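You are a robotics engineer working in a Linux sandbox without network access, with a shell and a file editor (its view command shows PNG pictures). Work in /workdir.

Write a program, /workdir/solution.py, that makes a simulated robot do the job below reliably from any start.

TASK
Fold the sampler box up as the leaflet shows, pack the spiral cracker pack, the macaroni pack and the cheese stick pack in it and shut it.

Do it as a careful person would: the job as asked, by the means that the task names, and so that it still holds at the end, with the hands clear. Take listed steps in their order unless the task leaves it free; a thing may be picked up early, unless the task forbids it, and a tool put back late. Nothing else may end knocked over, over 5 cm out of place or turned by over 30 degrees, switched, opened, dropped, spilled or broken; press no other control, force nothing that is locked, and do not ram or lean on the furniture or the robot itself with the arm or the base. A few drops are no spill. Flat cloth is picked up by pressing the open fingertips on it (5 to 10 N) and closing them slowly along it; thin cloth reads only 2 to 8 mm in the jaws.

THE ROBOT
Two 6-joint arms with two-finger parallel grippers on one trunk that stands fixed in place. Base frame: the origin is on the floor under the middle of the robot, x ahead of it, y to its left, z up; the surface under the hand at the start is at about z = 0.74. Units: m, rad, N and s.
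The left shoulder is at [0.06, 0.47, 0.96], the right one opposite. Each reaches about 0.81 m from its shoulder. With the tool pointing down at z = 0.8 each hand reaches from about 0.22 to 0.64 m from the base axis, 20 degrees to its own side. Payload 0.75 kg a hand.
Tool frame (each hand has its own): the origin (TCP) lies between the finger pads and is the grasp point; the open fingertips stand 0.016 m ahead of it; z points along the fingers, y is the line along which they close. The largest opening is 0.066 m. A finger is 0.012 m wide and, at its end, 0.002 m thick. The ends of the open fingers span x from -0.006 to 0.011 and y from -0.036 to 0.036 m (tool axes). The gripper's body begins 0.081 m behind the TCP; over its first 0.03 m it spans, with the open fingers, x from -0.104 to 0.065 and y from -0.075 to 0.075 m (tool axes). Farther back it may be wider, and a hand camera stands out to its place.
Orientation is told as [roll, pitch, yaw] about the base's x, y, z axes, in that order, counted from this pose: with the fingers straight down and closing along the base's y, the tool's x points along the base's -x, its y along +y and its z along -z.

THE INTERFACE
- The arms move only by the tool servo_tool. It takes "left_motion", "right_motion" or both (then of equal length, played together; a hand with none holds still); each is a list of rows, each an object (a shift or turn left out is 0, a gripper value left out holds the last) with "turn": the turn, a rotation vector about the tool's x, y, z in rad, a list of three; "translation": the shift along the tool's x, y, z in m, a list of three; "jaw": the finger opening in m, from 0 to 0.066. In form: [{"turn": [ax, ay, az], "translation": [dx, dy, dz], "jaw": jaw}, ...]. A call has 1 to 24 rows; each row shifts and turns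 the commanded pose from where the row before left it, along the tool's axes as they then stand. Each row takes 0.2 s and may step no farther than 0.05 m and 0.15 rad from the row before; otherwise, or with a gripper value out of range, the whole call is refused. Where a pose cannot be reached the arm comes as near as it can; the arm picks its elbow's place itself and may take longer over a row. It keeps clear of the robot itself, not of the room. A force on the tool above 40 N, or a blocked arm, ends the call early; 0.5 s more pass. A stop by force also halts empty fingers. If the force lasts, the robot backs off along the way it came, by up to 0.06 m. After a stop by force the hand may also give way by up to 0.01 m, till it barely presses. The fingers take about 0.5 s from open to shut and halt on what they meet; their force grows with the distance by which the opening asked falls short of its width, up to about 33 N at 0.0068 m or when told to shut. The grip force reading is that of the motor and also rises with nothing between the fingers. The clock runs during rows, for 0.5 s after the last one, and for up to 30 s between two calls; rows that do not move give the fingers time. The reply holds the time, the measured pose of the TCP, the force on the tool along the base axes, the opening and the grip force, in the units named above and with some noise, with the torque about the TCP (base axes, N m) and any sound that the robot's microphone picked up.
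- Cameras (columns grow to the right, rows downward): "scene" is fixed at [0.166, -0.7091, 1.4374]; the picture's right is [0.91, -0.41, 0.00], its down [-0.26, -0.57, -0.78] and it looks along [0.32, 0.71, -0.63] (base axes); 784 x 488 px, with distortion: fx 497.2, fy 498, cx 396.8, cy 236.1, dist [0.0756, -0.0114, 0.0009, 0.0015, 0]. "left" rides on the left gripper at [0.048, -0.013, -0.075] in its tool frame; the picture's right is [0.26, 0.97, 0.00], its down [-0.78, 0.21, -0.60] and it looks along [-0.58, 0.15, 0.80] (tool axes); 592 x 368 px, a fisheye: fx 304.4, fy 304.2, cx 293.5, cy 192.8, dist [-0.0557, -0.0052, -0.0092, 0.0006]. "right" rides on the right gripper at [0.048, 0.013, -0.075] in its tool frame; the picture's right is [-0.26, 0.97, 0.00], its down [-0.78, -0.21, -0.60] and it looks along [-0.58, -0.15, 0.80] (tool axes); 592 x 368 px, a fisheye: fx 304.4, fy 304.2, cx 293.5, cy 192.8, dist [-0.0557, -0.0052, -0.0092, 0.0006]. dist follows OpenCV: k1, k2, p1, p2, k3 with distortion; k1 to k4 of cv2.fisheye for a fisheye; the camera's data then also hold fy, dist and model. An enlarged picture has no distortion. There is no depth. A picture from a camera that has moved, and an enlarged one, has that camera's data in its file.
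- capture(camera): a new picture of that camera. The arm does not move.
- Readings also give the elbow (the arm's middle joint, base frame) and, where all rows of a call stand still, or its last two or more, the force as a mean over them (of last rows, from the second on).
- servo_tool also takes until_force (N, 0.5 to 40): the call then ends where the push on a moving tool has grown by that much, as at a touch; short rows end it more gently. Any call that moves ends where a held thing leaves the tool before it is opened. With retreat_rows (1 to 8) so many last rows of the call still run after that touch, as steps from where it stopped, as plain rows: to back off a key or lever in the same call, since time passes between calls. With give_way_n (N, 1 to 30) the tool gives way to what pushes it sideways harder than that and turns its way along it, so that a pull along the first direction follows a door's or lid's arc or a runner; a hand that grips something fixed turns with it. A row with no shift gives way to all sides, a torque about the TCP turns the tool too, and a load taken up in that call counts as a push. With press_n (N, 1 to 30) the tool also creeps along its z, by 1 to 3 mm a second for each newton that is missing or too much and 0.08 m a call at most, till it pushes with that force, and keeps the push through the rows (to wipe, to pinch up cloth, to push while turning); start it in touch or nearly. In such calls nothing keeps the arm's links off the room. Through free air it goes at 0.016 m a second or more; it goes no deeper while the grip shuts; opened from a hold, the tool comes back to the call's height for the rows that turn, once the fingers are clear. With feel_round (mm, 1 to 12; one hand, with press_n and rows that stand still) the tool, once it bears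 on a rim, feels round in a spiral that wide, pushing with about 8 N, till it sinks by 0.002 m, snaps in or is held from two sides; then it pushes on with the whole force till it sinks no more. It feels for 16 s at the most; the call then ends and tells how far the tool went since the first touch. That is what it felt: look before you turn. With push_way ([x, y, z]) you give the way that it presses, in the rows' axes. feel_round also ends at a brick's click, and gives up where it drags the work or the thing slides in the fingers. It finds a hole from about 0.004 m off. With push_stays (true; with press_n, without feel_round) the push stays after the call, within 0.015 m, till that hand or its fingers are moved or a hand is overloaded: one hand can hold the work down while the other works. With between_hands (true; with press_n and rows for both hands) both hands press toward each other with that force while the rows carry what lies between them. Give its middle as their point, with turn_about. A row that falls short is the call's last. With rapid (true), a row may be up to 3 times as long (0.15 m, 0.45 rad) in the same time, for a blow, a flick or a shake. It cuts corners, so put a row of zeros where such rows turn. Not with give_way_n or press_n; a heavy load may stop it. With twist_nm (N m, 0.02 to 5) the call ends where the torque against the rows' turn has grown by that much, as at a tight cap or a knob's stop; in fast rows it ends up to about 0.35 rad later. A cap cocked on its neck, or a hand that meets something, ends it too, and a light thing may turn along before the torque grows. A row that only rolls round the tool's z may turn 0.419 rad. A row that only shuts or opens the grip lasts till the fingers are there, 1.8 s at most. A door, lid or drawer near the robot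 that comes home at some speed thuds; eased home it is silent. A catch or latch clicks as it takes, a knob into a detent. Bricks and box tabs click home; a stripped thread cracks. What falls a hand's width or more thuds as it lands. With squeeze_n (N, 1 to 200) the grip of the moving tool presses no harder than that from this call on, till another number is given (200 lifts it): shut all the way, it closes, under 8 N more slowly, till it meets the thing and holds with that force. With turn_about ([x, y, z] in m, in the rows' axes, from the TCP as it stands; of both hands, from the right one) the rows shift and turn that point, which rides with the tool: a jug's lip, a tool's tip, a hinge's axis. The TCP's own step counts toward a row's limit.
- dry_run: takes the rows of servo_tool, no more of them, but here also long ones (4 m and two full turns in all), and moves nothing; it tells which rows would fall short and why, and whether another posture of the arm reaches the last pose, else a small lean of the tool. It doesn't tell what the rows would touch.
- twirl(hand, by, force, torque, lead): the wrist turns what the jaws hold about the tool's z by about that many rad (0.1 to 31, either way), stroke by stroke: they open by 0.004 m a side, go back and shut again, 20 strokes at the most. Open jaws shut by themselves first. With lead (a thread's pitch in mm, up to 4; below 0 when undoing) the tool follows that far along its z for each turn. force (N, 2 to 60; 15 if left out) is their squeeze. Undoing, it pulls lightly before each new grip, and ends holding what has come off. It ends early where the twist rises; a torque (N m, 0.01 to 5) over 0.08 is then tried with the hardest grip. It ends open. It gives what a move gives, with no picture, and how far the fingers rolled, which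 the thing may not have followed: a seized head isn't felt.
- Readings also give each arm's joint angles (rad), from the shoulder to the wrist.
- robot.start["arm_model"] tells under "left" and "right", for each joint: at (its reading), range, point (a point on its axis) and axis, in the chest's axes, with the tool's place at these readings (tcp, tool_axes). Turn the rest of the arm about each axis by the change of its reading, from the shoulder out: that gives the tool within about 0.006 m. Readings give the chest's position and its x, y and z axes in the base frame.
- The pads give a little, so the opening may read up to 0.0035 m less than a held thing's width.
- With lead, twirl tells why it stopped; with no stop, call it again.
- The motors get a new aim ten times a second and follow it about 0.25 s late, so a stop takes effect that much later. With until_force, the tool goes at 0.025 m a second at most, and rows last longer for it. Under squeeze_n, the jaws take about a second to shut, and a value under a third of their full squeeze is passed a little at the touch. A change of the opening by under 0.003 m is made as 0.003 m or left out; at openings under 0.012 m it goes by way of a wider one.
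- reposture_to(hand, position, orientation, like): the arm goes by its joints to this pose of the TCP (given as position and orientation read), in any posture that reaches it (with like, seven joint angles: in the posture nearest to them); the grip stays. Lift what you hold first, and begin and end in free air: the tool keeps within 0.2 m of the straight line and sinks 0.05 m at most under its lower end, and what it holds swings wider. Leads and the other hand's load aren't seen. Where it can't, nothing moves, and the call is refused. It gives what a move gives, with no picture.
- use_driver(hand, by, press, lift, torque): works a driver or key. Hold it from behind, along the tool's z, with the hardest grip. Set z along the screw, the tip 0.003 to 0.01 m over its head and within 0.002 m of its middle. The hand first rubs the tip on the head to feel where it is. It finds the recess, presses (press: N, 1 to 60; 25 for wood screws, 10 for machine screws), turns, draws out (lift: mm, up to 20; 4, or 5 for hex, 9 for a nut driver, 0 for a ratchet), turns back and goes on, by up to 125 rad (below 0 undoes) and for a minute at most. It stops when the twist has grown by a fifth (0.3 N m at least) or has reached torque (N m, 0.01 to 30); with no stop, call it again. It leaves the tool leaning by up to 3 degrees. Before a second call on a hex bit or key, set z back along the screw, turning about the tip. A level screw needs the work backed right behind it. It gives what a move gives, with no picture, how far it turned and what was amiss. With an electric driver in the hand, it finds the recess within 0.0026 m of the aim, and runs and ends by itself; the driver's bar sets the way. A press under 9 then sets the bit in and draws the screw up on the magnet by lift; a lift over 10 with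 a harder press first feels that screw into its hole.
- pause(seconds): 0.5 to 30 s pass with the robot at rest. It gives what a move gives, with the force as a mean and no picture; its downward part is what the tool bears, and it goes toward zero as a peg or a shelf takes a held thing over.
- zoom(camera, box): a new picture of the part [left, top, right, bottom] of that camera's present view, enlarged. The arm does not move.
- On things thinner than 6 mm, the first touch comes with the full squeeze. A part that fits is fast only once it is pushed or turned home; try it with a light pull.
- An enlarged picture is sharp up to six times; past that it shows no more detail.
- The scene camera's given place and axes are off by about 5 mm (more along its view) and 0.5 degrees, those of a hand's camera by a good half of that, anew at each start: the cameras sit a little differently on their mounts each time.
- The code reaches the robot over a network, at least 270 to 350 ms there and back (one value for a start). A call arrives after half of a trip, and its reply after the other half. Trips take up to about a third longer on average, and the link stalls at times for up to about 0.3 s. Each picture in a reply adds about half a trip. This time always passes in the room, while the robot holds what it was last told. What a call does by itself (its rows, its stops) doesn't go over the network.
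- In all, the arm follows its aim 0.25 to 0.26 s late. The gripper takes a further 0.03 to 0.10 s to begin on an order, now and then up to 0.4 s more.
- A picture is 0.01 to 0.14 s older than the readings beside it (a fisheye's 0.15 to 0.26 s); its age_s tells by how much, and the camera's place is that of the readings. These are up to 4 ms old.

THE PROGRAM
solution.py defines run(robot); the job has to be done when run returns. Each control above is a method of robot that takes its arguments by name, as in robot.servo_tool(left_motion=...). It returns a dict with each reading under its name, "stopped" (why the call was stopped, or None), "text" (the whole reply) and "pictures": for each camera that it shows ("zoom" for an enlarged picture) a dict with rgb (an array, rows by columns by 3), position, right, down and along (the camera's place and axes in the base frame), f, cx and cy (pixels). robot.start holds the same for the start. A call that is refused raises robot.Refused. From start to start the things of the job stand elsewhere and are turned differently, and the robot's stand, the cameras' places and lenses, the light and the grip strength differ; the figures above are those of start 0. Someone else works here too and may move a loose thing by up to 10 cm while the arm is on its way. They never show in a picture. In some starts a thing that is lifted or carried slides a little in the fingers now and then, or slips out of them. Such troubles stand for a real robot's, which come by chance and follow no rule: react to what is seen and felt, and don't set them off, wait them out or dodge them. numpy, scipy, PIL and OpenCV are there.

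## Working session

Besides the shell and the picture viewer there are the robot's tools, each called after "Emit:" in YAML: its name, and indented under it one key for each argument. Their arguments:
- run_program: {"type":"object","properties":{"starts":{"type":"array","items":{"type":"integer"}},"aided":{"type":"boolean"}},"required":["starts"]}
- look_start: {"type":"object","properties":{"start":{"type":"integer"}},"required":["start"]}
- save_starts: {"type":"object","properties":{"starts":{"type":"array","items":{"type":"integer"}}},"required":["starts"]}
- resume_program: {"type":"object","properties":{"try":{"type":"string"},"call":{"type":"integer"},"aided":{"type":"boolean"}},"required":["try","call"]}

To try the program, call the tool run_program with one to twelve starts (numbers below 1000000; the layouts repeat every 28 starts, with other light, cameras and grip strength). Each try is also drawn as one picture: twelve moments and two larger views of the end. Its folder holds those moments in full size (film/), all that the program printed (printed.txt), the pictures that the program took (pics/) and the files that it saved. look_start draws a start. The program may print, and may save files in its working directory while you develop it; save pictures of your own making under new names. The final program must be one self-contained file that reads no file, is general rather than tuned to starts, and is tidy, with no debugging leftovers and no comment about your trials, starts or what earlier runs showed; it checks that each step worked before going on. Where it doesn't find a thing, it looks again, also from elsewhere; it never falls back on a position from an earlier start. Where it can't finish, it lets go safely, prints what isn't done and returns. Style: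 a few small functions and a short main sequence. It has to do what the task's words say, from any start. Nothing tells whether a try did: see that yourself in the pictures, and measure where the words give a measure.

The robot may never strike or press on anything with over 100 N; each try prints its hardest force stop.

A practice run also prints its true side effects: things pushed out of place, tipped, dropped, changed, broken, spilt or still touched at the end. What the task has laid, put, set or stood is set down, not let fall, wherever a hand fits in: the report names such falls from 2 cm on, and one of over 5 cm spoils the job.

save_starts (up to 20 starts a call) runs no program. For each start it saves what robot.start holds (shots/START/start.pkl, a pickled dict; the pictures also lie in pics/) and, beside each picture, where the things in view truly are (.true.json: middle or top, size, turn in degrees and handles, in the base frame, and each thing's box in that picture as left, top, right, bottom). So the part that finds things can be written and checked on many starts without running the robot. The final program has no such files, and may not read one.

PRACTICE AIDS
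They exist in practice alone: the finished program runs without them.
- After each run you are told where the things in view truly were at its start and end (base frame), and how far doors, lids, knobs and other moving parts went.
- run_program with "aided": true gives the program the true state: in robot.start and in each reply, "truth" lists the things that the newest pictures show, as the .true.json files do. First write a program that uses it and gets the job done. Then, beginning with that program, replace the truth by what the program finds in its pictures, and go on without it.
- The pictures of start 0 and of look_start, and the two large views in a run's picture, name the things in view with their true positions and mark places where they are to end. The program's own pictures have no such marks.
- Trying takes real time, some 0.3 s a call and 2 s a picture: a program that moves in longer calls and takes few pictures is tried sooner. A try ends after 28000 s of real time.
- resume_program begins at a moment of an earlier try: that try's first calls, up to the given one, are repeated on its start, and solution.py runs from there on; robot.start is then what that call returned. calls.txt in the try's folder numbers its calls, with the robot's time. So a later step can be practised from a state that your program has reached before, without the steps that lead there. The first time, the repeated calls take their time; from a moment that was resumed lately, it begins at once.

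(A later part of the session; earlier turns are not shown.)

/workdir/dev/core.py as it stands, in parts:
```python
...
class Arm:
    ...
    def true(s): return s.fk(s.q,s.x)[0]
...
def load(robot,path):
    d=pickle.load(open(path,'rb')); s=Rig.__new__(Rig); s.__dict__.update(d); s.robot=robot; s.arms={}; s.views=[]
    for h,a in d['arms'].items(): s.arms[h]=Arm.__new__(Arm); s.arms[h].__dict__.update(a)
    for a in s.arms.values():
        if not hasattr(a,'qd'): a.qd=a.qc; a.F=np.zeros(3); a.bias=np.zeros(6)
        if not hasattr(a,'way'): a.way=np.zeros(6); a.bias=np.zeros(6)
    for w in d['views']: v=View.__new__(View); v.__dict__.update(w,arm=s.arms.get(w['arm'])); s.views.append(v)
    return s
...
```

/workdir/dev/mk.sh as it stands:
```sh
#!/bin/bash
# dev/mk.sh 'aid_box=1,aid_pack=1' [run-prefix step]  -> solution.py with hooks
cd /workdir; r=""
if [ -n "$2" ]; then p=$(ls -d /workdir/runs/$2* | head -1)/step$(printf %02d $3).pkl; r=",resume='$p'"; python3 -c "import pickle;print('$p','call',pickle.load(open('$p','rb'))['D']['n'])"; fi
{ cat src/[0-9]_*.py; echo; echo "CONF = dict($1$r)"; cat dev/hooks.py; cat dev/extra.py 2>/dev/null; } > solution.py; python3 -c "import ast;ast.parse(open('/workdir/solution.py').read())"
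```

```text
truly, at the start (base frame, m): sampler box middle [0.332, 0.138, 0.741], turned 166.0 degrees; spiral cracker pack middle [0.491, 0.38, 0.754], turned -154.0 degrees; sampler box inside top [0.331, 0.136, 0.743], turned 166.0 degrees; macaroni pack middle [0.349, 0.496, 0.754], turned -29.0 degrees; cheese stick pack middle [0.324, -0.259, 0.754], turned -139.0 degrees; sampler box back wall middle [0.305, 0.034, 0.741], turned to -0.0 degrees (shut 90.0, open 0.0); sampler box lid middle [0.28, -0.065, 0.741], turned to -0.0 degrees (shut 90.0, open 0.0); sampler box right back ear middle [0.197, 0.062, 0.741], turned to 0.0 degrees (shut 90.0, open 0.0); sampler box right lid wing middle [0.181, -0.043, 0.741], turned to 0.0 degrees (shut 90.0, open 0.0); sampler box left back ear middle [0.414, 0.006, 0.741], turned to 0.0 degrees (shut 90.0, open 0.0); sampler box left lid wing middle [0.378, -0.094, 0.741], turned to 0.0 degrees (shut 90.0, open 0.0); sampler box right side middle [0.223, 0.165, 0.741], turned to -0.0 degrees (shut 90.0, open 0.0); sampler box left side middle [0.441, 0.11, 0.741], turned to -0.0 degrees (shut 90.0, open 0.0); sampler box lid flap middle [0.256, -0.159, 0.741], turned to 0.0 degrees (shut 90.0, open 0.0); sampler box inner wall middle [0.373, 0.297, 0.741], turned to -0.0 degrees (shut 90.0, open 0.0); sampler box leaflet middle [0.585, 0.047, 0.89], turned -91.0 degrees
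truly, at the end (base frame, m): sampler box middle [0.332, 0.138, 0.741], turned 166.0 degrees; spiral cracker pack middle [0.491, 0.38, 0.754], turned -154.0 degrees; sampler box inside top [0.331, 0.136, 0.743], turned 166.0 degrees; macaroni pack middle [0.349, 0.496, 0.754], turned -29.0 degrees; cheese stick pack middle [0.324, -0.259, 0.754], turned -139.0 degrees; sampler box back wall middle [0.305, 0.034, 0.741], turned to -0.0 degrees (shut 90.0, open 0.0); sampler box lid middle [0.28, -0.065, 0.741], turned to -0.0 degrees (shut 90.0, open 0.0); sampler box right back ear middle [0.197, 0.062, 0.741], turned to 0.0 degrees (shut 90.0, open 0.0); sampler box right lid wing middle [0.181, -0.043, 0.741], turned to 0.0 degrees (shut 90.0, open 0.0); sampler box left back ear middle [0.414, 0.006, 0.741], turned to 0.0 degrees (shut 90.0, open 0.0); sampler box right side middle [0.223, 0.165, 0.741], turned to -0.0 degrees (shut 90.0, open 0.0); sampler box left lid wing middle [0.378, -0.094, 0.741], turned to 0.0 degrees (shut 90.0, open 0.0); sampler box left side middle [0.441, 0.11, 0.741], turned to -0.0 degrees (shut 90.0, open 0.0); sampler box lid flap middle [0.256, -0.159, 0.741], turned to 0.0 degrees (shut 90.0, open 0.0); sampler box inner wall middle [0.373, 0.297, 0.741], turned to -0.0 degrees (shut 90.0, open 0.0); sampler box leaflet middle [0.585, 0.047, 0.89], turned -91.0 degrees
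truly, parts that move: sampler box back wall turns from 90 (shut) to 0 (open) degrees: -0 at the start, -0 to -0 on the way, -0 at the end; sampler box lid turns from 90 (shut) to 0 (open) degrees: -0 at the start, -0 to -0 on the way, -0 at the end; sampler box right back ear turns from 90 (shut) to 0 (open) degrees: 0 at the start, 0 to 0 on the way, 0 at the end; sampler box right lid wing turns from 90 (shut) to 0 (open) degrees: 0 at the start, 0 to 0 on the way, 0 at the end; sampler box left back ear turns from 90 (shut) to 0 (open) degrees: 0 at the start, 0 to 0 on the way, 0 at the end; sampler box left lid wing turns from 90 (shut) to 0 (open) degrees: 0 at the start, 0 to 0 on the way, 0 at the end; sampler box right side turns from 90 (shut) to 0 (open) degrees: -0 at the start, -0 to -0 on the way, -0 at the end; sampler box left side turns from 90 (shut) to 0 (open) degrees: -0 at the start, -0 to -0 on the way, -0 at the end
Traceback (most recent call last):
  File "solution.py", line 1746, in run
    persist(rig, step, *arguments)
    ~~~~~~~^^^^^^^^^^^^^^^^^^^^^^^
  File "solution.py", line 1593, in persist
    return step(rig, *arguments)
  File "solution.py", line 1724, in traced
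    try: return step(rig, *a)
                ~~~~^^^^^^^^^
  File "solution.py", line 910, in survey
    views = [View(rig), View(rig, rig.left), View(rig, rig.right)]
             ~~~~^^^^^
  File "solution.py", line 1684, in _init
    init_(view, rig, arm); view.n = D['n']
    ~~~~~^^^^^^^^^^^^^^^^
  File "solution.py", line 505, in __init__
    self.lens = rig.robot.capture(camera=name)['pictures'][name]
                ~~~~~~~~~~~~~~~~~^^^^^^^^^^^^^
  File "solution.py", line 1649, in call
    r = getattr(s.robot, k)(**kw); D['n'] += 1; s.note(r); return r
                                                ~~~~~~^^^
  File "solution.py", line 1645, in note
    if o and n not in SHORT and norm(vec(*o['centre']) - t['centre']) > 0.015 and not any(k in caller(4) for k in ('carry', 'drag', 'push_outward')): log('  MOVED', D['n'], n, caller(3), np.round(o['centre'], 3), np.round(t['centre'], 3), round(t['yaw'] - o['yaw']), 'seen at', D['seen'][n])
                                          ~^^^^^^^^^^
KeyError: 'centre'

start 29: the program crashed; ended at 0 s after 1 calls; force stops 0; side effects: none; picture: runs/063_start29/film.png
truly, at the start (base frame, m): sampler box middle [0.476, 0.129, 0.741], turned 164.0 degrees; spiral cracker pack middle [0.59, 0.436, 0.754], turned -40.0 degrees; sampler box inside top [0.476, 0.127, 0.743], turned 164.0 degrees; macaroni pack middle [0.68, 0.304, 0.754], turned 14.0 degrees; cheese stick pack middle [0.411, -0.349, 0.754], turned 105.0 degrees; sampler box right lid wing middle [0.321, -0.048, 0.741], turned to 0.0 degrees (shut 90.0, open 0.0); sampler box lid middle [0.42, -0.073, 0.741], turned to 0.0 degrees (shut 90.0, open 0.0); sampler box right back ear middle [0.339, 0.056, 0.741], turned to 0.0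 degrees (shut 90.0, open 0.0); sampler box lid flap middle [0.394, -0.166, 0.741], turned to 0.0 degrees (shut 90.0, open 0.0); sampler box back wall middle [0.447, 0.026, 0.741], turned to -0.0 degrees (shut 90.0, open 0.0); sampler box left lid wing middle [0.517, -0.103, 0.741], turned to 0.0 degrees (shut 90.0, open 0.0); sampler box right side middle [0.368, 0.159, 0.741], turned to 0.0 degrees (shut 90.0, open 0.0); sampler box left back ear middle [0.555, -0.004, 0.741], turned to 0.0 degrees (shut 90.0, open 0.0); spacer sleeve middle [0.245, 1.045, 0.76], turned -90.0 degrees; steel thumb nut middle [0.315, 1.05, 0.747], turned -90.0 degrees; sampler box leaflet middle [0.698, -0.043, 0.89], turned -90.0 degrees
truly, at the end (base frame, m): sampler box middle [0.476, 0.129, 0.741], turned 164.0 degrees; spiral cracker pack middle [0.59, 0.436, 0.754], turned -40.0 degrees; sampler box inside top [0.476, 0.127, 0.743], turned 164.0 degrees; macaroni pack middle [0.68, 0.304, 0.754], turned 14.0 degrees; cheese stick pack middle [0.411, -0.349, 0.754], turned 105.0 degrees; sampler box right lid wing middle [0.321, -0.048, 0.741], turned to 0.0 degrees (shut 90.0, open 0.0); sampler box lid middle [0.42, -0.073, 0.741], turned to 0.0 degrees (shut 90.0, open 0.0); sampler box right back ear middle [0.339, 0.056, 0.741], turned to 0.0 degrees (shut 90.0, open 0.0); sampler box lid flap middle [0.394, -0.166, 0.741], turned to 0.0 degrees (shut 90.0, open 0.0); sampler box back wall middle [0.447, 0.026, 0.741], turned to -0.0 degrees (shut 90.0, open 0.0); sampler box left lid wing middle [0.517, -0.103, 0.741], turned to 0.0 degrees (shut 90.0, open 0.0); sampler box right side middle [0.368, 0.159, 0.741], turned to 0.0 degrees (shut 90.0, open 0.0); sampler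 box left back ear middle [0.555, -0.004, 0.741], turned to 0.0 degrees (shut 90.0, open 0.0); spacer sleeve middle [0.245, 1.045, 0.76], turned -90.0 degrees; steel thumb nut middle [0.315, 1.05, 0.747], turned -90.0 degrees; sampler box leaflet middle [0.698, -0.043, 0.89], turned -90.0 degrees
truly, parts that move: sampler box right lid wing turns from 90 (shut) to 0 (open) degrees: 0 at the start, 0 to 0 on the way, 0 at the end; sampler box lid turns from 90 (shut) to 0 (open) degrees: 0 at the start, 0 to 0 on the way, 0 at the end; sampler box right back ear turns from 90 (shut) to 0 (open) degrees: 0 at the start, 0 to 0 on the way, 0 at the end; sampler box lid flap turns from 90 (shut) to 0 (open) degrees: 0 at the start, 0 to 0 on the way, 0 at the end; sampler box back wall turns from 90 (shut) to 0 (open) degrees: -0 at the start, -0 to -0 on the way, -0 at the end; sampler box left lid wing turns from 90 (shut) to 0 (open) degrees: 0 at the start, 0 to 0 on the way, 0 at the end; sampler box right side turns from 90 (shut) to 0 (open) degrees: 0 at the start, 0 to 0 on the way, 0 at the end; sampler box left back ear turns from 90 (shut) to 0 (open) degrees: 0 at the start, 0 to 0 on the way, 0 at the end
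Traceback (most recent call last):
  File "solution.py", line 1746, in run
    persist(rig, step, *arguments)
    ~~~~~~~^^^^^^^^^^^^^^^^^^^^^^^
  File "solution.py", line 1593, in persist
    return step(rig, *arguments)
  File "solution.py", line 1724, in traced
    try: return step(rig, *a)
                ~~~~^^^^^^^^^
  File "solution.py", line 910, in survey
    views = [View(rig), View(rig, rig.left), View(rig, rig.right)]
             ~~~~^^^^^
  File "solution.py", line 1684, in _init
    init_(view, rig, arm); view.n = D['n']
    ~~~~~^^^^^^^^^^^^^^^^
  File "solution.py", line 505, in __init__
    self.lens = rig.robot.capture(camera=name)['pictures'][name]
                ~~~~~~~~~~~~~~~~~^^^^^^^^^^^^^
  File "solution.py", line 1649, in call
    r = getattr(s.robot, k)(**kw); D['n'] += 1; s.note(r); return r
                                                ~~~~~~^^^
  File "solution.py", line 1645, in note
    if o and n not in SHORT and norm(vec(*o['centre']) - t['centre']) > 0.015 and not any(k in caller(4) for k in ('carry', 'drag', 'push_outward')): log('  MOVED', D['n'], n, caller(3), np.round(o['centre'], 3), np.round(t['centre'], 3), round(t['yaw'] - o['yaw']), 'seen at', D['seen'][n])
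                                          ~^^^^^^^^^^
KeyError: 'centre'

start 4: the program crashed; ended at 1 s after 1 calls; force stops 0; side effects: none; picture: runs/063_start4/film.png
truly, at the start (base frame, m): sampler box middle [0.445, 0.184, 0.741], turned -164.0 degrees; spiral cracker pack middle [0.666, 0.355, 0.754], turned -43.0 degrees; sampler box inside top [0.446, 0.182, 0.743], turned -164.0 degrees; macaroni pack middle [0.415, 0.473, 0.754], turned -105.0 degrees; cheese stick pack middle [0.502, -0.321, 0.754], turned 153.0 degrees; sampler box right back ear middle [0.367, 0.05, 0.741], turned to 0.0 degrees (shut 90.0, open 0.0); sampler box right lid wing middle [0.406, -0.049, 0.741], turned to 0.0 degrees (shut 90.0, open 0.0); sampler box right side middle [0.337, 0.153, 0.741], turned to 0.0 degrees (shut 90.0, open 0.0); sampler box back wall middle [0.475, 0.08, 0.741], turned to -0.0 degrees (shut 90.0, open 0.0); sampler box lid middle [0.502, -0.018, 0.741], turned to 0.0 degrees (shut 90.0, open 0.0); sampler box right front ear middle [0.308, 0.256, 0.741], turned to -0.0 degrees (shut 90.0, open 0.0); sampler box lid flap middle [0.529, -0.111, 0.741], turned to 0.0 degrees (shut 90.0, open 0.0); sampler box inner wall middle [0.4, 0.342, 0.741], turned to -0.0 degrees (shut 90.0, open 0.0); sampler box wall top middle [0.408, 0.315, 0.741], turned to -0.0 degrees (shut 90.0, open 0.0); sampler box front wall middle [0.416, 0.287, 0.741], turned to -0.0 degrees (shut 90.0, open 0.0); sampler box left front ear middle [0.523, 0.318, 0.741], turned to -0.0 degrees (shut 90.0, open 0.0)
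truly, at the end (base frame, m): sampler box middle [0.445, 0.184, 0.741], turned -164.0 degrees; spiral cracker pack middle [0.666, 0.355, 0.754], turned -43.0 degrees; sampler box inside top [0.446, 0.182, 0.743], turned -164.0 degrees; macaroni pack middle [0.415, 0.473, 0.754], turned -105.0 degrees; cheese stick pack middle [0.502, -0.321, 0.754], turned 153.0 degrees; sampler box right back ear middle [0.367, 0.05, 0.741], turned to 0.0 degrees (shut 90.0, open 0.0); sampler box right lid wing middle [0.406, -0.049, 0.741], turned to 0.0 degrees (shut 90.0, open 0.0); sampler box right side middle [0.337, 0.153, 0.741], turned to 0.0 degrees (shut 90.0, open 0.0); sampler box back wall middle [0.475, 0.08, 0.741], turned to -0.0 degrees (shut 90.0, open 0.0); sampler box lid middle [0.502, -0.018, 0.741], turned to 0.0 degrees (shut 90.0, open 0.0); sampler box right front ear middle [0.308, 0.256, 0.741], turned to -0.0 degrees (shut 90.0, open 0.0); sampler box lid flap middle [0.529, -0.111, 0.741], turned to 0.0 degrees (shut 90.0, open 0.0); sampler box inner wall middle [0.4, 0.342, 0.741], turned to -0.0 degrees (shut 90.0, open 0.0); sampler box wall top middle [0.408, 0.315, 0.741], turned to -0.0 degrees (shut 90.0, open 0.0); sampler box front wall middle [0.416, 0.287, 0.741], turned to -0.0 degrees (shut 90.0, open 0.0); sampler box left front ear middle [0.523, 0.318, 0.741], turned to -0.0 degrees (shut 90.0, open 0.0)
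truly, parts that move: sampler box right back ear turns from 90 (shut) to 0 (open) degrees: 0 at the start, 0 to 0 on the way, 0 at the end; sampler box right lid wing turns from 90 (shut) to 0 (open) degrees: 0 at the start, 0 to 0 on the way, 0 at the end; sampler box right side turns from 90 (shut) to 0 (open) degrees: 0 at the start, 0 to 0 on the way, 0 at the end; sampler box back wall turns from 90 (shut) to 0 (open) degrees: -0 at the start, -0 to -0 on the way, -0 at the end; sampler box lid turns from 90 (shut) to 0 (open) degrees: 0 at the start, 0 to 0 on the way, 0 at the end; sampler box right front ear turns from 90 (shut) to 0 (open) degrees: -0 at the start, -0 to -0 on the way, -0 at the end; sampler box lid flap turns from 90 (shut) to 0 (open) degrees: 0 at the start, 0 to 0 on the way, 0 at the end; sampler box inner wall turns from 90 (shut) to 0 (open) degrees: -0 at the start, -0 to -0 on the way, -0 at the end
Traceback (most recent call last):
  File "solution.py", line 1746, in run
    persist(rig, step, *arguments)
    ~~~~~~~^^^^^^^^^^^^^^^^^^^^^^^
  File "solution.py", line 1593, in persist
    return step(rig, *arguments)
  File "solution.py", line 1724, in traced
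    try: return step(rig, *a)
                ~~~~^^^^^^^^^
  File "solution.py", line 910, in survey
    views = [View(rig), View(rig, rig.left), View(rig, rig.right)]
             ~~~~^^^^^
  File "solution.py", line 1684, in _init
    init_(view, rig, arm); view.n = D['n']
    ~~~~~^^^^^^^^^^^^^^^^
  File "solution.py", line 505, in __init__
    self.lens = rig.robot.capture(camera=name)['pictures'][name]
                ~~~~~~~~~~~~~~~~~^^^^^^^^^^^^^
  File "solution.py", line 1649, in call
    r = getattr(s.robot, k)(**kw); D['n'] += 1; s.note(r); return r
                                                ~~~~~~^^^
  File "solution.py", line 1645, in note
    if o and n not in SHORT and norm(vec(*o['centre']) - t['centre']) > 0.015 and not any(k in caller(4) for k in ('carry', 'drag', 'push_outward')): log('  MOVED', D['n'], n, caller(3), np.round(o['centre'], 3), np.round(t['centre'], 3), round(t['yaw'] - o['yaw']), 'seen at', D['seen'][n])
                                          ~^^^^^^^^^^
KeyError: 'centre'

start 7: the program crashed; ended at 1 s after 1 calls; force stops 0; side effects: none; picture: runs/063_start7/film.png
truly, at the start (base frame, m): sampler box middle [0.344, 0.078, 0.741], turned -167.0 degrees; spiral cracker pack middle [0.472, 0.29, 0.754], turned 16.0 degrees; sampler box inside top [0.344, 0.076, 0.743], turned -167.0 degrees; macaroni pack middle [0.364, 0.373, 0.754], turned -54.0 degrees; cheese stick pack middle [0.377, -0.351, 0.754], turned 70.0 degrees; sampler box back wall middle [0.367, -0.027, 0.741], turned to -0.0 degrees (shut 90.0, open 0.0); sampler box leaflet middle [0.585, -0.039, 0.89], turned -92.0 degrees; sampler box lid middle [0.39, -0.126, 0.741], turned to 0.0 degrees (shut 90.0, open 0.0); sampler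 box right back ear middle [0.258, -0.051, 0.741], turned to 0.0 degrees (shut 90.0, open 0.0); sampler box right lid wing middle [0.291, -0.152, 0.741], turned to 0.0 degrees (shut 90.0, open 0.0); sampler box left back ear middle [0.476, -0.002, 0.741], turned to 0.0 degrees (shut 90.0, open 0.0); sampler box left lid wing middle [0.49, -0.107, 0.741], turned to 0.0 degrees (shut 90.0, open 0.0); sampler box right side middle [0.234, 0.053, 0.741], turned to 0.0 degrees (shut 90.0, open 0.0); sampler box inner wall middle [0.308, 0.238, 0.741], turned to -0.0 degrees (shut 90.0, open 0.0); sampler box left front ear middle [0.43, 0.207, 0.741], turned to -0.0 degrees (shut 90.0, open 0.0); sampler box lid flap middle [0.411, -0.221, 0.741], turned to 0.0 degrees (shut 90.0, open 0.0)
truly, at the end (base frame, m): sampler box middle [0.344, 0.078, 0.741], turned -167.0 degrees; spiral cracker pack middle [0.472, 0.29, 0.754], turned 16.0 degrees; sampler box inside top [0.344, 0.076, 0.743], turned -167.0 degrees; macaroni pack middle [0.364, 0.373, 0.754], turned -54.0 degrees; cheese stick pack middle [0.377, -0.351, 0.754], turned 70.0 degrees; sampler box back wall middle [0.367, -0.027, 0.741], turned to -0.0 degrees (shut 90.0, open 0.0); sampler box leaflet middle [0.585, -0.039, 0.89], turned -92.0 degrees; sampler box lid middle [0.39, -0.126, 0.741], turned to 0.0 degrees (shut 90.0, open 0.0); sampler box right back ear middle [0.258, -0.051, 0.741], turned to 0.0 degrees (shut 90.0, open 0.0); sampler box right lid wing middle [0.291, -0.152, 0.741], turned to 0.0 degrees (shut 90.0, open 0.0); sampler box left back ear middle [0.476, -0.002, 0.741], turned to 0.0 degrees (shut 90.0, open 0.0); sampler box left lid wing middle [0.49, -0.107, 0.741], turned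 to 0.0 degrees (shut 90.0, open 0.0); sampler box right side middle [0.234, 0.053, 0.741], turned to 0.0 degrees (shut 90.0, open 0.0); sampler box inner wall middle [0.308, 0.238, 0.741], turned to -0.0 degrees (shut 90.0, open 0.0); sampler box left front ear middle [0.43, 0.207, 0.741], turned to -0.0 degrees (shut 90.0, open 0.0); sampler box lid flap middle [0.411, -0.221, 0.741], turned to 0.0 degrees (shut 90.0, open 0.0)
truly, parts that move: sampler box back wall turns from 90 (shut) to 0 (open) degrees: -0 at the start, -0 to -0 on the way, -0 at the end; sampler box lid turns from 90 (shut) to 0 (open) degrees: 0 at the start, 0 to 0 on the way, 0 at the end; sampler box right back ear turns from 90 (shut) to 0 (open) degrees: 0 at the start, 0 to 0 on the way, 0 at the end; sampler box right lid wing turns from 90 (shut) to 0 (open) degrees: 0 at the start, 0 to 0 on the way, 0 at the end; sampler box left back ear turns from 90 (shut) to 0 (open) degrees: 0 at the start, 0 to 0 on the way, 0 at the end; sampler box left lid wing turns from 90 (shut) to 0 (open) degrees: 0 at the start, 0 to 0 on the way, 0 at the end; sampler box right side turns from 90 (shut) to 0 (open) degrees: 0 at the start, 0 to 0 on the way, 0 at the end; sampler box inner wall turns from 90 (shut) to 0 (open) degrees: -0 at the start, -0 to -0 on the way, -0 at the end
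Traceback (most recent call last):
  File "solution.py", line 1746, in run
    persist(rig, step, *arguments)
    ~~~~~~~^^^^^^^^^^^^^^^^^^^^^^^
  File "solution.py", line 1593, in persist
    return step(rig, *arguments)
  File "solution.py", line 1724, in traced
    try: return step(rig, *a)
                ~~~~^^^^^^^^^
  File "solution.py", line 910, in survey
    views = [View(rig), View(rig, rig.left), View(rig, rig.right)]
             ~~~~^^^^^
  File "solution.py", line 1684, in _init
    init_(view, rig, arm); view.n = D['n']
    ~~~~~^^^^^^^^^^^^^^^^
  File "solution.py", line 505, in __init__
    self.lens = rig.robot.capture(camera=name)['pictures'][name]
                ~~~~~~~~~~~~~~~~~^^^^^^^^^^^^^
  File "solution.py", line 1649, in call
    r = getattr(s.robot, k)(**kw); D['n'] += 1; s.note(r); return r
                                                ~~~~~~^^^
  File "solution.py", line 1645, in note
    if o and n not in SHORT and norm(vec(*o['centre']) - t['centre']) > 0.015 and not any(k in caller(4) for k in ('carry', 'drag', 'push_outward')): log('  MOVED', D['n'], n, caller(3), np.round(o['centre'], 3), np.round(t['centre'], 3), round(t['yaw'] - o['yaw']), 'seen at', D['seen'][n])
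                                          ~^^^^^^^^^^
KeyError: 'centre'

start 21: the program crashed; ended at 1 s after 1 calls; force stops 0; side effects: none; picture: runs/063_start21/film.png
truly, at the start (base frame, m): sampler box middle [0.389, -0.079, 0.741], turned 171.0 degrees; spiral cracker pack middle [0.451, 0.159, 0.754], turned 73.0 degrees; sampler box inside top [0.389, -0.08, 0.743], turned 171.0 degrees; macaroni pack middle [0.332, 0.266, 0.754], turned -89.0 degrees; cheese stick pack middle [0.469, -0.445, 0.754], turned -67.0 degrees; sampler box right front ear middle [0.297, 0.046, 0.741], turned to -0.0 degrees (shut 90.0, open 0.0); sampler box inner wall middle [0.416, 0.084, 0.741], turned to -0.0 degrees (shut 90.0, open 0.0); sampler box wall top middle [0.412, 0.056, 0.741], turned to -0.0 degrees (shut 90.0, open 0.0); sampler box front wall middle [0.407, 0.027, 0.741], turned to -0.0 degrees (shut 90.0, open 0.0); sampler box lid middle [0.355, -0.285, 0.741], turned to 0.0 degrees (shut 90.0, open 0.0); sampler box back wall middle [0.372, -0.185, 0.741], turned to -0.0 degrees (shut 90.0, open 0.0); sampler box right side middle [0.279, -0.06, 0.741], turned to 0.0 degrees (shut 90.0, open 0.0); sampler box right lid wing middle [0.254, -0.272, 0.741], turned to 0.0 degrees (shut 90.0, open 0.0); sampler box right back ear middle [0.261, -0.166, 0.741], turned to 0.0 degrees (shut 90.0, open 0.0); sampler box left lid wing middle [0.455, -0.305, 0.741], turned to 0.0 degrees (shut 90.0, open 0.0); sampler box left front ear middle [0.518, 0.009, 0.741], turned to -0.0 degrees (shut 90.0, open 0.0)
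truly, at the end (base frame, m): sampler box middle [0.389, -0.079, 0.741], turned 171.0 degrees; spiral cracker pack middle [0.451, 0.159, 0.754], turned 73.0 degrees; sampler box inside top [0.389, -0.08, 0.743], turned 171.0 degrees; macaroni pack middle [0.332, 0.266, 0.754], turned -89.0 degrees; cheese stick pack middle [0.469, -0.445, 0.754], turned -67.0 degrees; sampler box right front ear middle [0.297, 0.046, 0.741], turned to -0.0 degrees (shut 90.0, open 0.0); sampler box inner wall middle [0.416, 0.084, 0.741], turned to -0.0 degrees (shut 90.0, open 0.0); sampler box wall top middle [0.412, 0.056, 0.741], turned to -0.0 degrees (shut 90.0, open 0.0); sampler box front wall middle [0.407, 0.027, 0.741], turned to -0.0 degrees (shut 90.0, open 0.0); sampler box lid middle [0.355, -0.285, 0.741], turned to 0.0 degrees (shut 90.0, open 0.0); sampler box right side middle [0.279, -0.06, 0.741], turned to 0.0 degrees (shut 90.0, open 0.0); sampler box back wall middle [0.372, -0.185, 0.741], turned to -0.0 degrees (shut 90.0, open 0.0); sampler box right lid wing middle [0.254, -0.272, 0.741], turned to 0.0 degrees (shut 90.0, open 0.0); sampler box right back ear middle [0.261, -0.166, 0.741], turned to 0.0 degrees (shut 90.0, open 0.0); sampler box left front ear middle [0.518, 0.009, 0.741], turned to -0.0 degrees (shut 90.0, open 0.0); sampler box left lid wing middle [0.455, -0.305, 0.741], turned to 0.0 degrees (shut 90.0, open 0.0)
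truly, parts that move: sampler box right front ear turns from 90 (shut) to 0 (open) degrees: -0 at the start, -0 to -0 on the way, -0 at the end; sampler box inner wall turns from 90 (shut) to 0 (open) degrees: -0 at the start, -0 to -0 on the way, -0 at the end; sampler box wall top turns from 90 (shut) to 0 (open) degrees: -0 at the start, -0 to -0 on the way, -0 at the end; sampler box front wall turns from 90 (shut) to 0 (open) degrees: -0 at the start, -0 to -0 on the way, -0 at the end; sampler box lid turns from 90 (shut) to 0 (open) degrees: 0 at the start, 0 to 0 on the way, 0 at the end; sampler box back wall turns from 90 (shut) to 0 (open) degrees: -0 at the start, -0 to -0 on the way, -0 at the end; sampler box right side turns from 90 (shut) to 0 (open) degrees: 0 at the start, 0 to 0 on the way, 0 at the end; sampler box right lid wing turns from 90 (shut) to 0 (open) degrees: 0 at the start, 0 to 0 on the way, 0 at the end
Traceback (most recent call last):
  File "solution.py", line 1746, in run
    persist(rig, step, *arguments)
    ~~~~~~~^^^^^^^^^^^^^^^^^^^^^^^
  File "solution.py", line 1593, in persist
    return step(rig, *arguments)
  File "solution.py", line 1724, in traced
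    try: return step(rig, *a)
                ~~~~^^^^^^^^^
  File "solution.py", line 910, in survey
    views = [View(rig), View(rig, rig.left), View(rig, rig.right)]
             ~~~~^^^^^
  File "solution.py", line 1684, in _init
    init_(view, rig, arm); view.n = D['n']
    ~~~~~^^^^^^^^^^^^^^^^
  File "solution.py", line 505, in __init__
    self.lens = rig.robot.capture(camera=name)['pictures'][name]
                ~~~~~~~~~~~~~~~~~^^^^^^^^^^^^^
  File "solution.py", line 1649, in call
    r = getattr(s.robot, k)(**kw); D['n'] += 1; s.note(r); return r
                                                ~~~~~~^^^
  File "solution.py", line 1645, in note
    if o and n not in SHORT and norm(vec(*o['centre']) - t['centre']) > 0.015 and not any(k in caller(4) for k in ('carry', 'drag', 'push_outward')): log('  MOVED', D['n'], n, caller(3), np.round(o['centre'], 3), np.round(t['centre'], 3), round(t['yaw'] - o['yaw']), 'seen at', D['seen'][n])
                                          ~^^^^^^^^^^
KeyError: 'centre'

start 25: the program crashed; ended at 1 s after 1 calls; force stops 0; side effects: none; picture: runs/063_start25/film.png
truly, at the start (base frame, m): sampler box middle [0.401, -0.022, 0.741], turned 144.0 degrees; spiral cracker pack middle [0.484, 0.327, 0.754], turned -79.0 degrees; sampler box inside top [0.4, -0.024, 0.743], turned 144.0 degrees; macaroni pack middle [0.341, 0.204, 0.754], turned 148.0 degrees; cheese stick pack middle [0.385, -0.392, 0.754], turned -139.0 degrees; sampler box back wall middle [0.337, -0.109, 0.741], turned to -0.0 degrees (shut 90.0, open 0.0); sampler box right front ear middle [0.375, 0.131, 0.741], turned to -0.0 degrees (shut 90.0, open 0.0); sampler box lid middle [0.277, -0.191, 0.741], turned to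 -0.0 degrees (shut 90.0, open 0.0); sampler box left back ear middle [0.428, -0.175, 0.741], turned to 0.0 degrees (shut 90.0, open 0.0); sampler box right back ear middle [0.248, -0.042, 0.741], turned to 0.0 degrees (shut 90.0, open 0.0); sampler box left lid wing middle [0.357, -0.254, 0.741], turned to 0.0 degrees (shut 90.0, open 0.0); sampler box right lid wing middle [0.193, -0.133, 0.741], turned to 0.0 degrees (shut 90.0, open 0.0); sampler box inner wall middle [0.499, 0.11, 0.741], turned to -0.0 degrees (shut 90.0, open 0.0); sampler box right side middle [0.311, 0.044, 0.741], turned to 0.0 degrees (shut 90.0, open 0.0); sampler box wall top middle [0.482, 0.087, 0.741], turned to -0.0 degrees (shut 90.0, open 0.0); sampler box front wall middle [0.465, 0.064, 0.741], turned to -0.0 degrees (shut 90.0, open 0.0)
truly, at the end (base frame, m): sampler box middle [0.401, -0.022, 0.741], turned 144.0 degrees; spiral cracker pack middle [0.484, 0.327, 0.754], turned -79.0 degrees; sampler box inside top [0.4, -0.024, 0.743], turned 144.0 degrees; macaroni pack middle [0.341, 0.204, 0.754], turned 148.0 degrees; cheese stick pack middle [0.385, -0.392, 0.754], turned -139.0 degrees; sampler box back wall middle [0.337, -0.109, 0.741], turned to -0.0 degrees (shut 90.0, open 0.0); sampler box right front ear middle [0.375, 0.131, 0.741], turned to -0.0 degrees (shut 90.0, open 0.0); sampler box lid middle [0.277, -0.191, 0.741], turned to -0.0 degrees (shut 90.0, open 0.0); sampler box left back ear middle [0.428, -0.175, 0.741], turned to 0.0 degrees (shut 90.0, open 0.0); sampler box right back ear middle [0.248, -0.042, 0.741], turned to 0.0 degrees (shut 90.0, open 0.0); sampler box left lid wing middle [0.357, -0.254, 0.741], turned to 0.0 degrees (shut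 90.0, open 0.0); sampler box right lid wing middle [0.193, -0.133, 0.741], turned to 0.0 degrees (shut 90.0, open 0.0); sampler box inner wall middle [0.499, 0.11, 0.741], turned to -0.0 degrees (shut 90.0, open 0.0); sampler box right side middle [0.311, 0.044, 0.741], turned to 0.0 degrees (shut 90.0, open 0.0); sampler box wall top middle [0.482, 0.087, 0.741], turned to -0.0 degrees (shut 90.0, open 0.0); sampler box front wall middle [0.465, 0.064, 0.741], turned to -0.0 degrees (shut 90.0, open 0.0)
truly, parts that move: sampler box back wall turns from 90 (shut) to 0 (open) degrees: -0 at the start, -0 to -0 on the way, -0 at the end; sampler box right front ear turns from 90 (shut) to 0 (open) degrees: -0 at the start, -0 to -0 on the way, -0 at the end; sampler box lid turns from 90 (shut) to 0 (open) degrees: -0 at the start, -0 to -0 on the way, -0 at the end; sampler box left back ear turns from 90 (shut) to 0 (open) degrees: 0 at the start, 0 to 0 on the way, 0 at the end; sampler box right back ear turns from 90 (shut) to 0 (open) degrees: 0 at the start, 0 to 0 on the way, 0 at the end; sampler box left lid wing turns from 90 (shut) to 0 (open) degrees: 0 at the start, 0 to 0 on the way, 0 at the end; sampler box right lid wing turns from 90 (shut) to 0 (open) degrees: 0 at the start, 0 to 0 on the way, 0 at the end; sampler box inner wall turns from 90 (shut) to 0 (open) degrees: -0 at the start, -0 to -0 on the way, -0 at the end
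Traceback (most recent call last):
  File "solution.py", line 1746, in run
    persist(rig, step, *arguments)
    ~~~~~~~^^^^^^^^^^^^^^^^^^^^^^^
  File "solution.py", line 1593, in persist
    return step(rig, *arguments)
  File "solution.py", line 1724, in traced
    try: return step(rig, *a)
                ~~~~^^^^^^^^^
  File "solution.py", line 910, in survey
    views = [View(rig), View(rig, rig.left), View(rig, rig.right)]
             ~~~~^^^^^
  File "solution.py", line 1684, in _init
    init_(view, rig, arm); view.n = D['n']
    ~~~~~^^^^^^^^^^^^^^^^
  File "solution.py", line 505, in __init__
    self.lens = rig.robot.capture(camera=name)['pictures'][name]
                ~~~~~~~~~~~~~~~~~^^^^^^^^^^^^^
  File "solution.py", line 1649, in call
    r = getattr(s.robot, k)(**kw); D['n'] += 1; s.note(r); return r
                                                ~~~~~~^^^
  File "solution.py", line 1645, in note
    if o and n not in SHORT and norm(vec(*o['centre']) - t['centre']) > 0.015 and not any(k in caller(4) for k in ('carry', 'drag', 'push_outward')): log('  MOVED', D['n'], n, caller(3), np.round(o['centre'], 3), np.round(t['centre'], 3), round(t['yaw'] - o['yaw']), 'seen at', D['seen'][n])
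                                          ~^^^^^^^^^^
KeyError: 'centre'
```

```bash
cd /workdir && sed -i "s/if o and n not in SHORT and norm/if o and 'centre' in o and 'centre' in t and n not in SHORT and norm/" dev/hooks.py && dev/mk.sh 'aid_box=0,aid_pack=0' && cat > dev/smoke.py <<'E'
# replays the start's reply: only checks that the code runs as far as it can
import pickle,glob,json,os,runpy,sys
os.makedirs('/tmp/smoke',exist_ok=True); os.chdir('/tmp/smoke'); os.system('rm -f *.txt')
st=pickle.load(open('/workdir/shots/0/start.pkl','rb')); T={}
for f in glob.glob('/workdir/shots/0/pics/*.true.json'):
    d=json.load(open(f)); d=d if isinstance(d,list) else d.get('things',d)
    for t in d: T[t['name']]=t
st['truth']=list(T.values()); st['stopped']=None; st['text']=''
class R:
    start=st; n=0
    class Refused(Exception): pass
    def capture(s,**k): return s.servo_tool()
    def pause(s,**k): return st
    def servo_tool(s,**k):
        s.n+=1
        if s.n>30: raise s.Refused('enough')
        return st
runpy.run_path('/workdir/solution.py')['run'](R())
E
python3 dev/smoke.py 2>&1 | tail -5; python3 -m pyflakes solution.py 2>&1 | head
```

```text
stopped enough
python3.13: No module named pyflakes
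```

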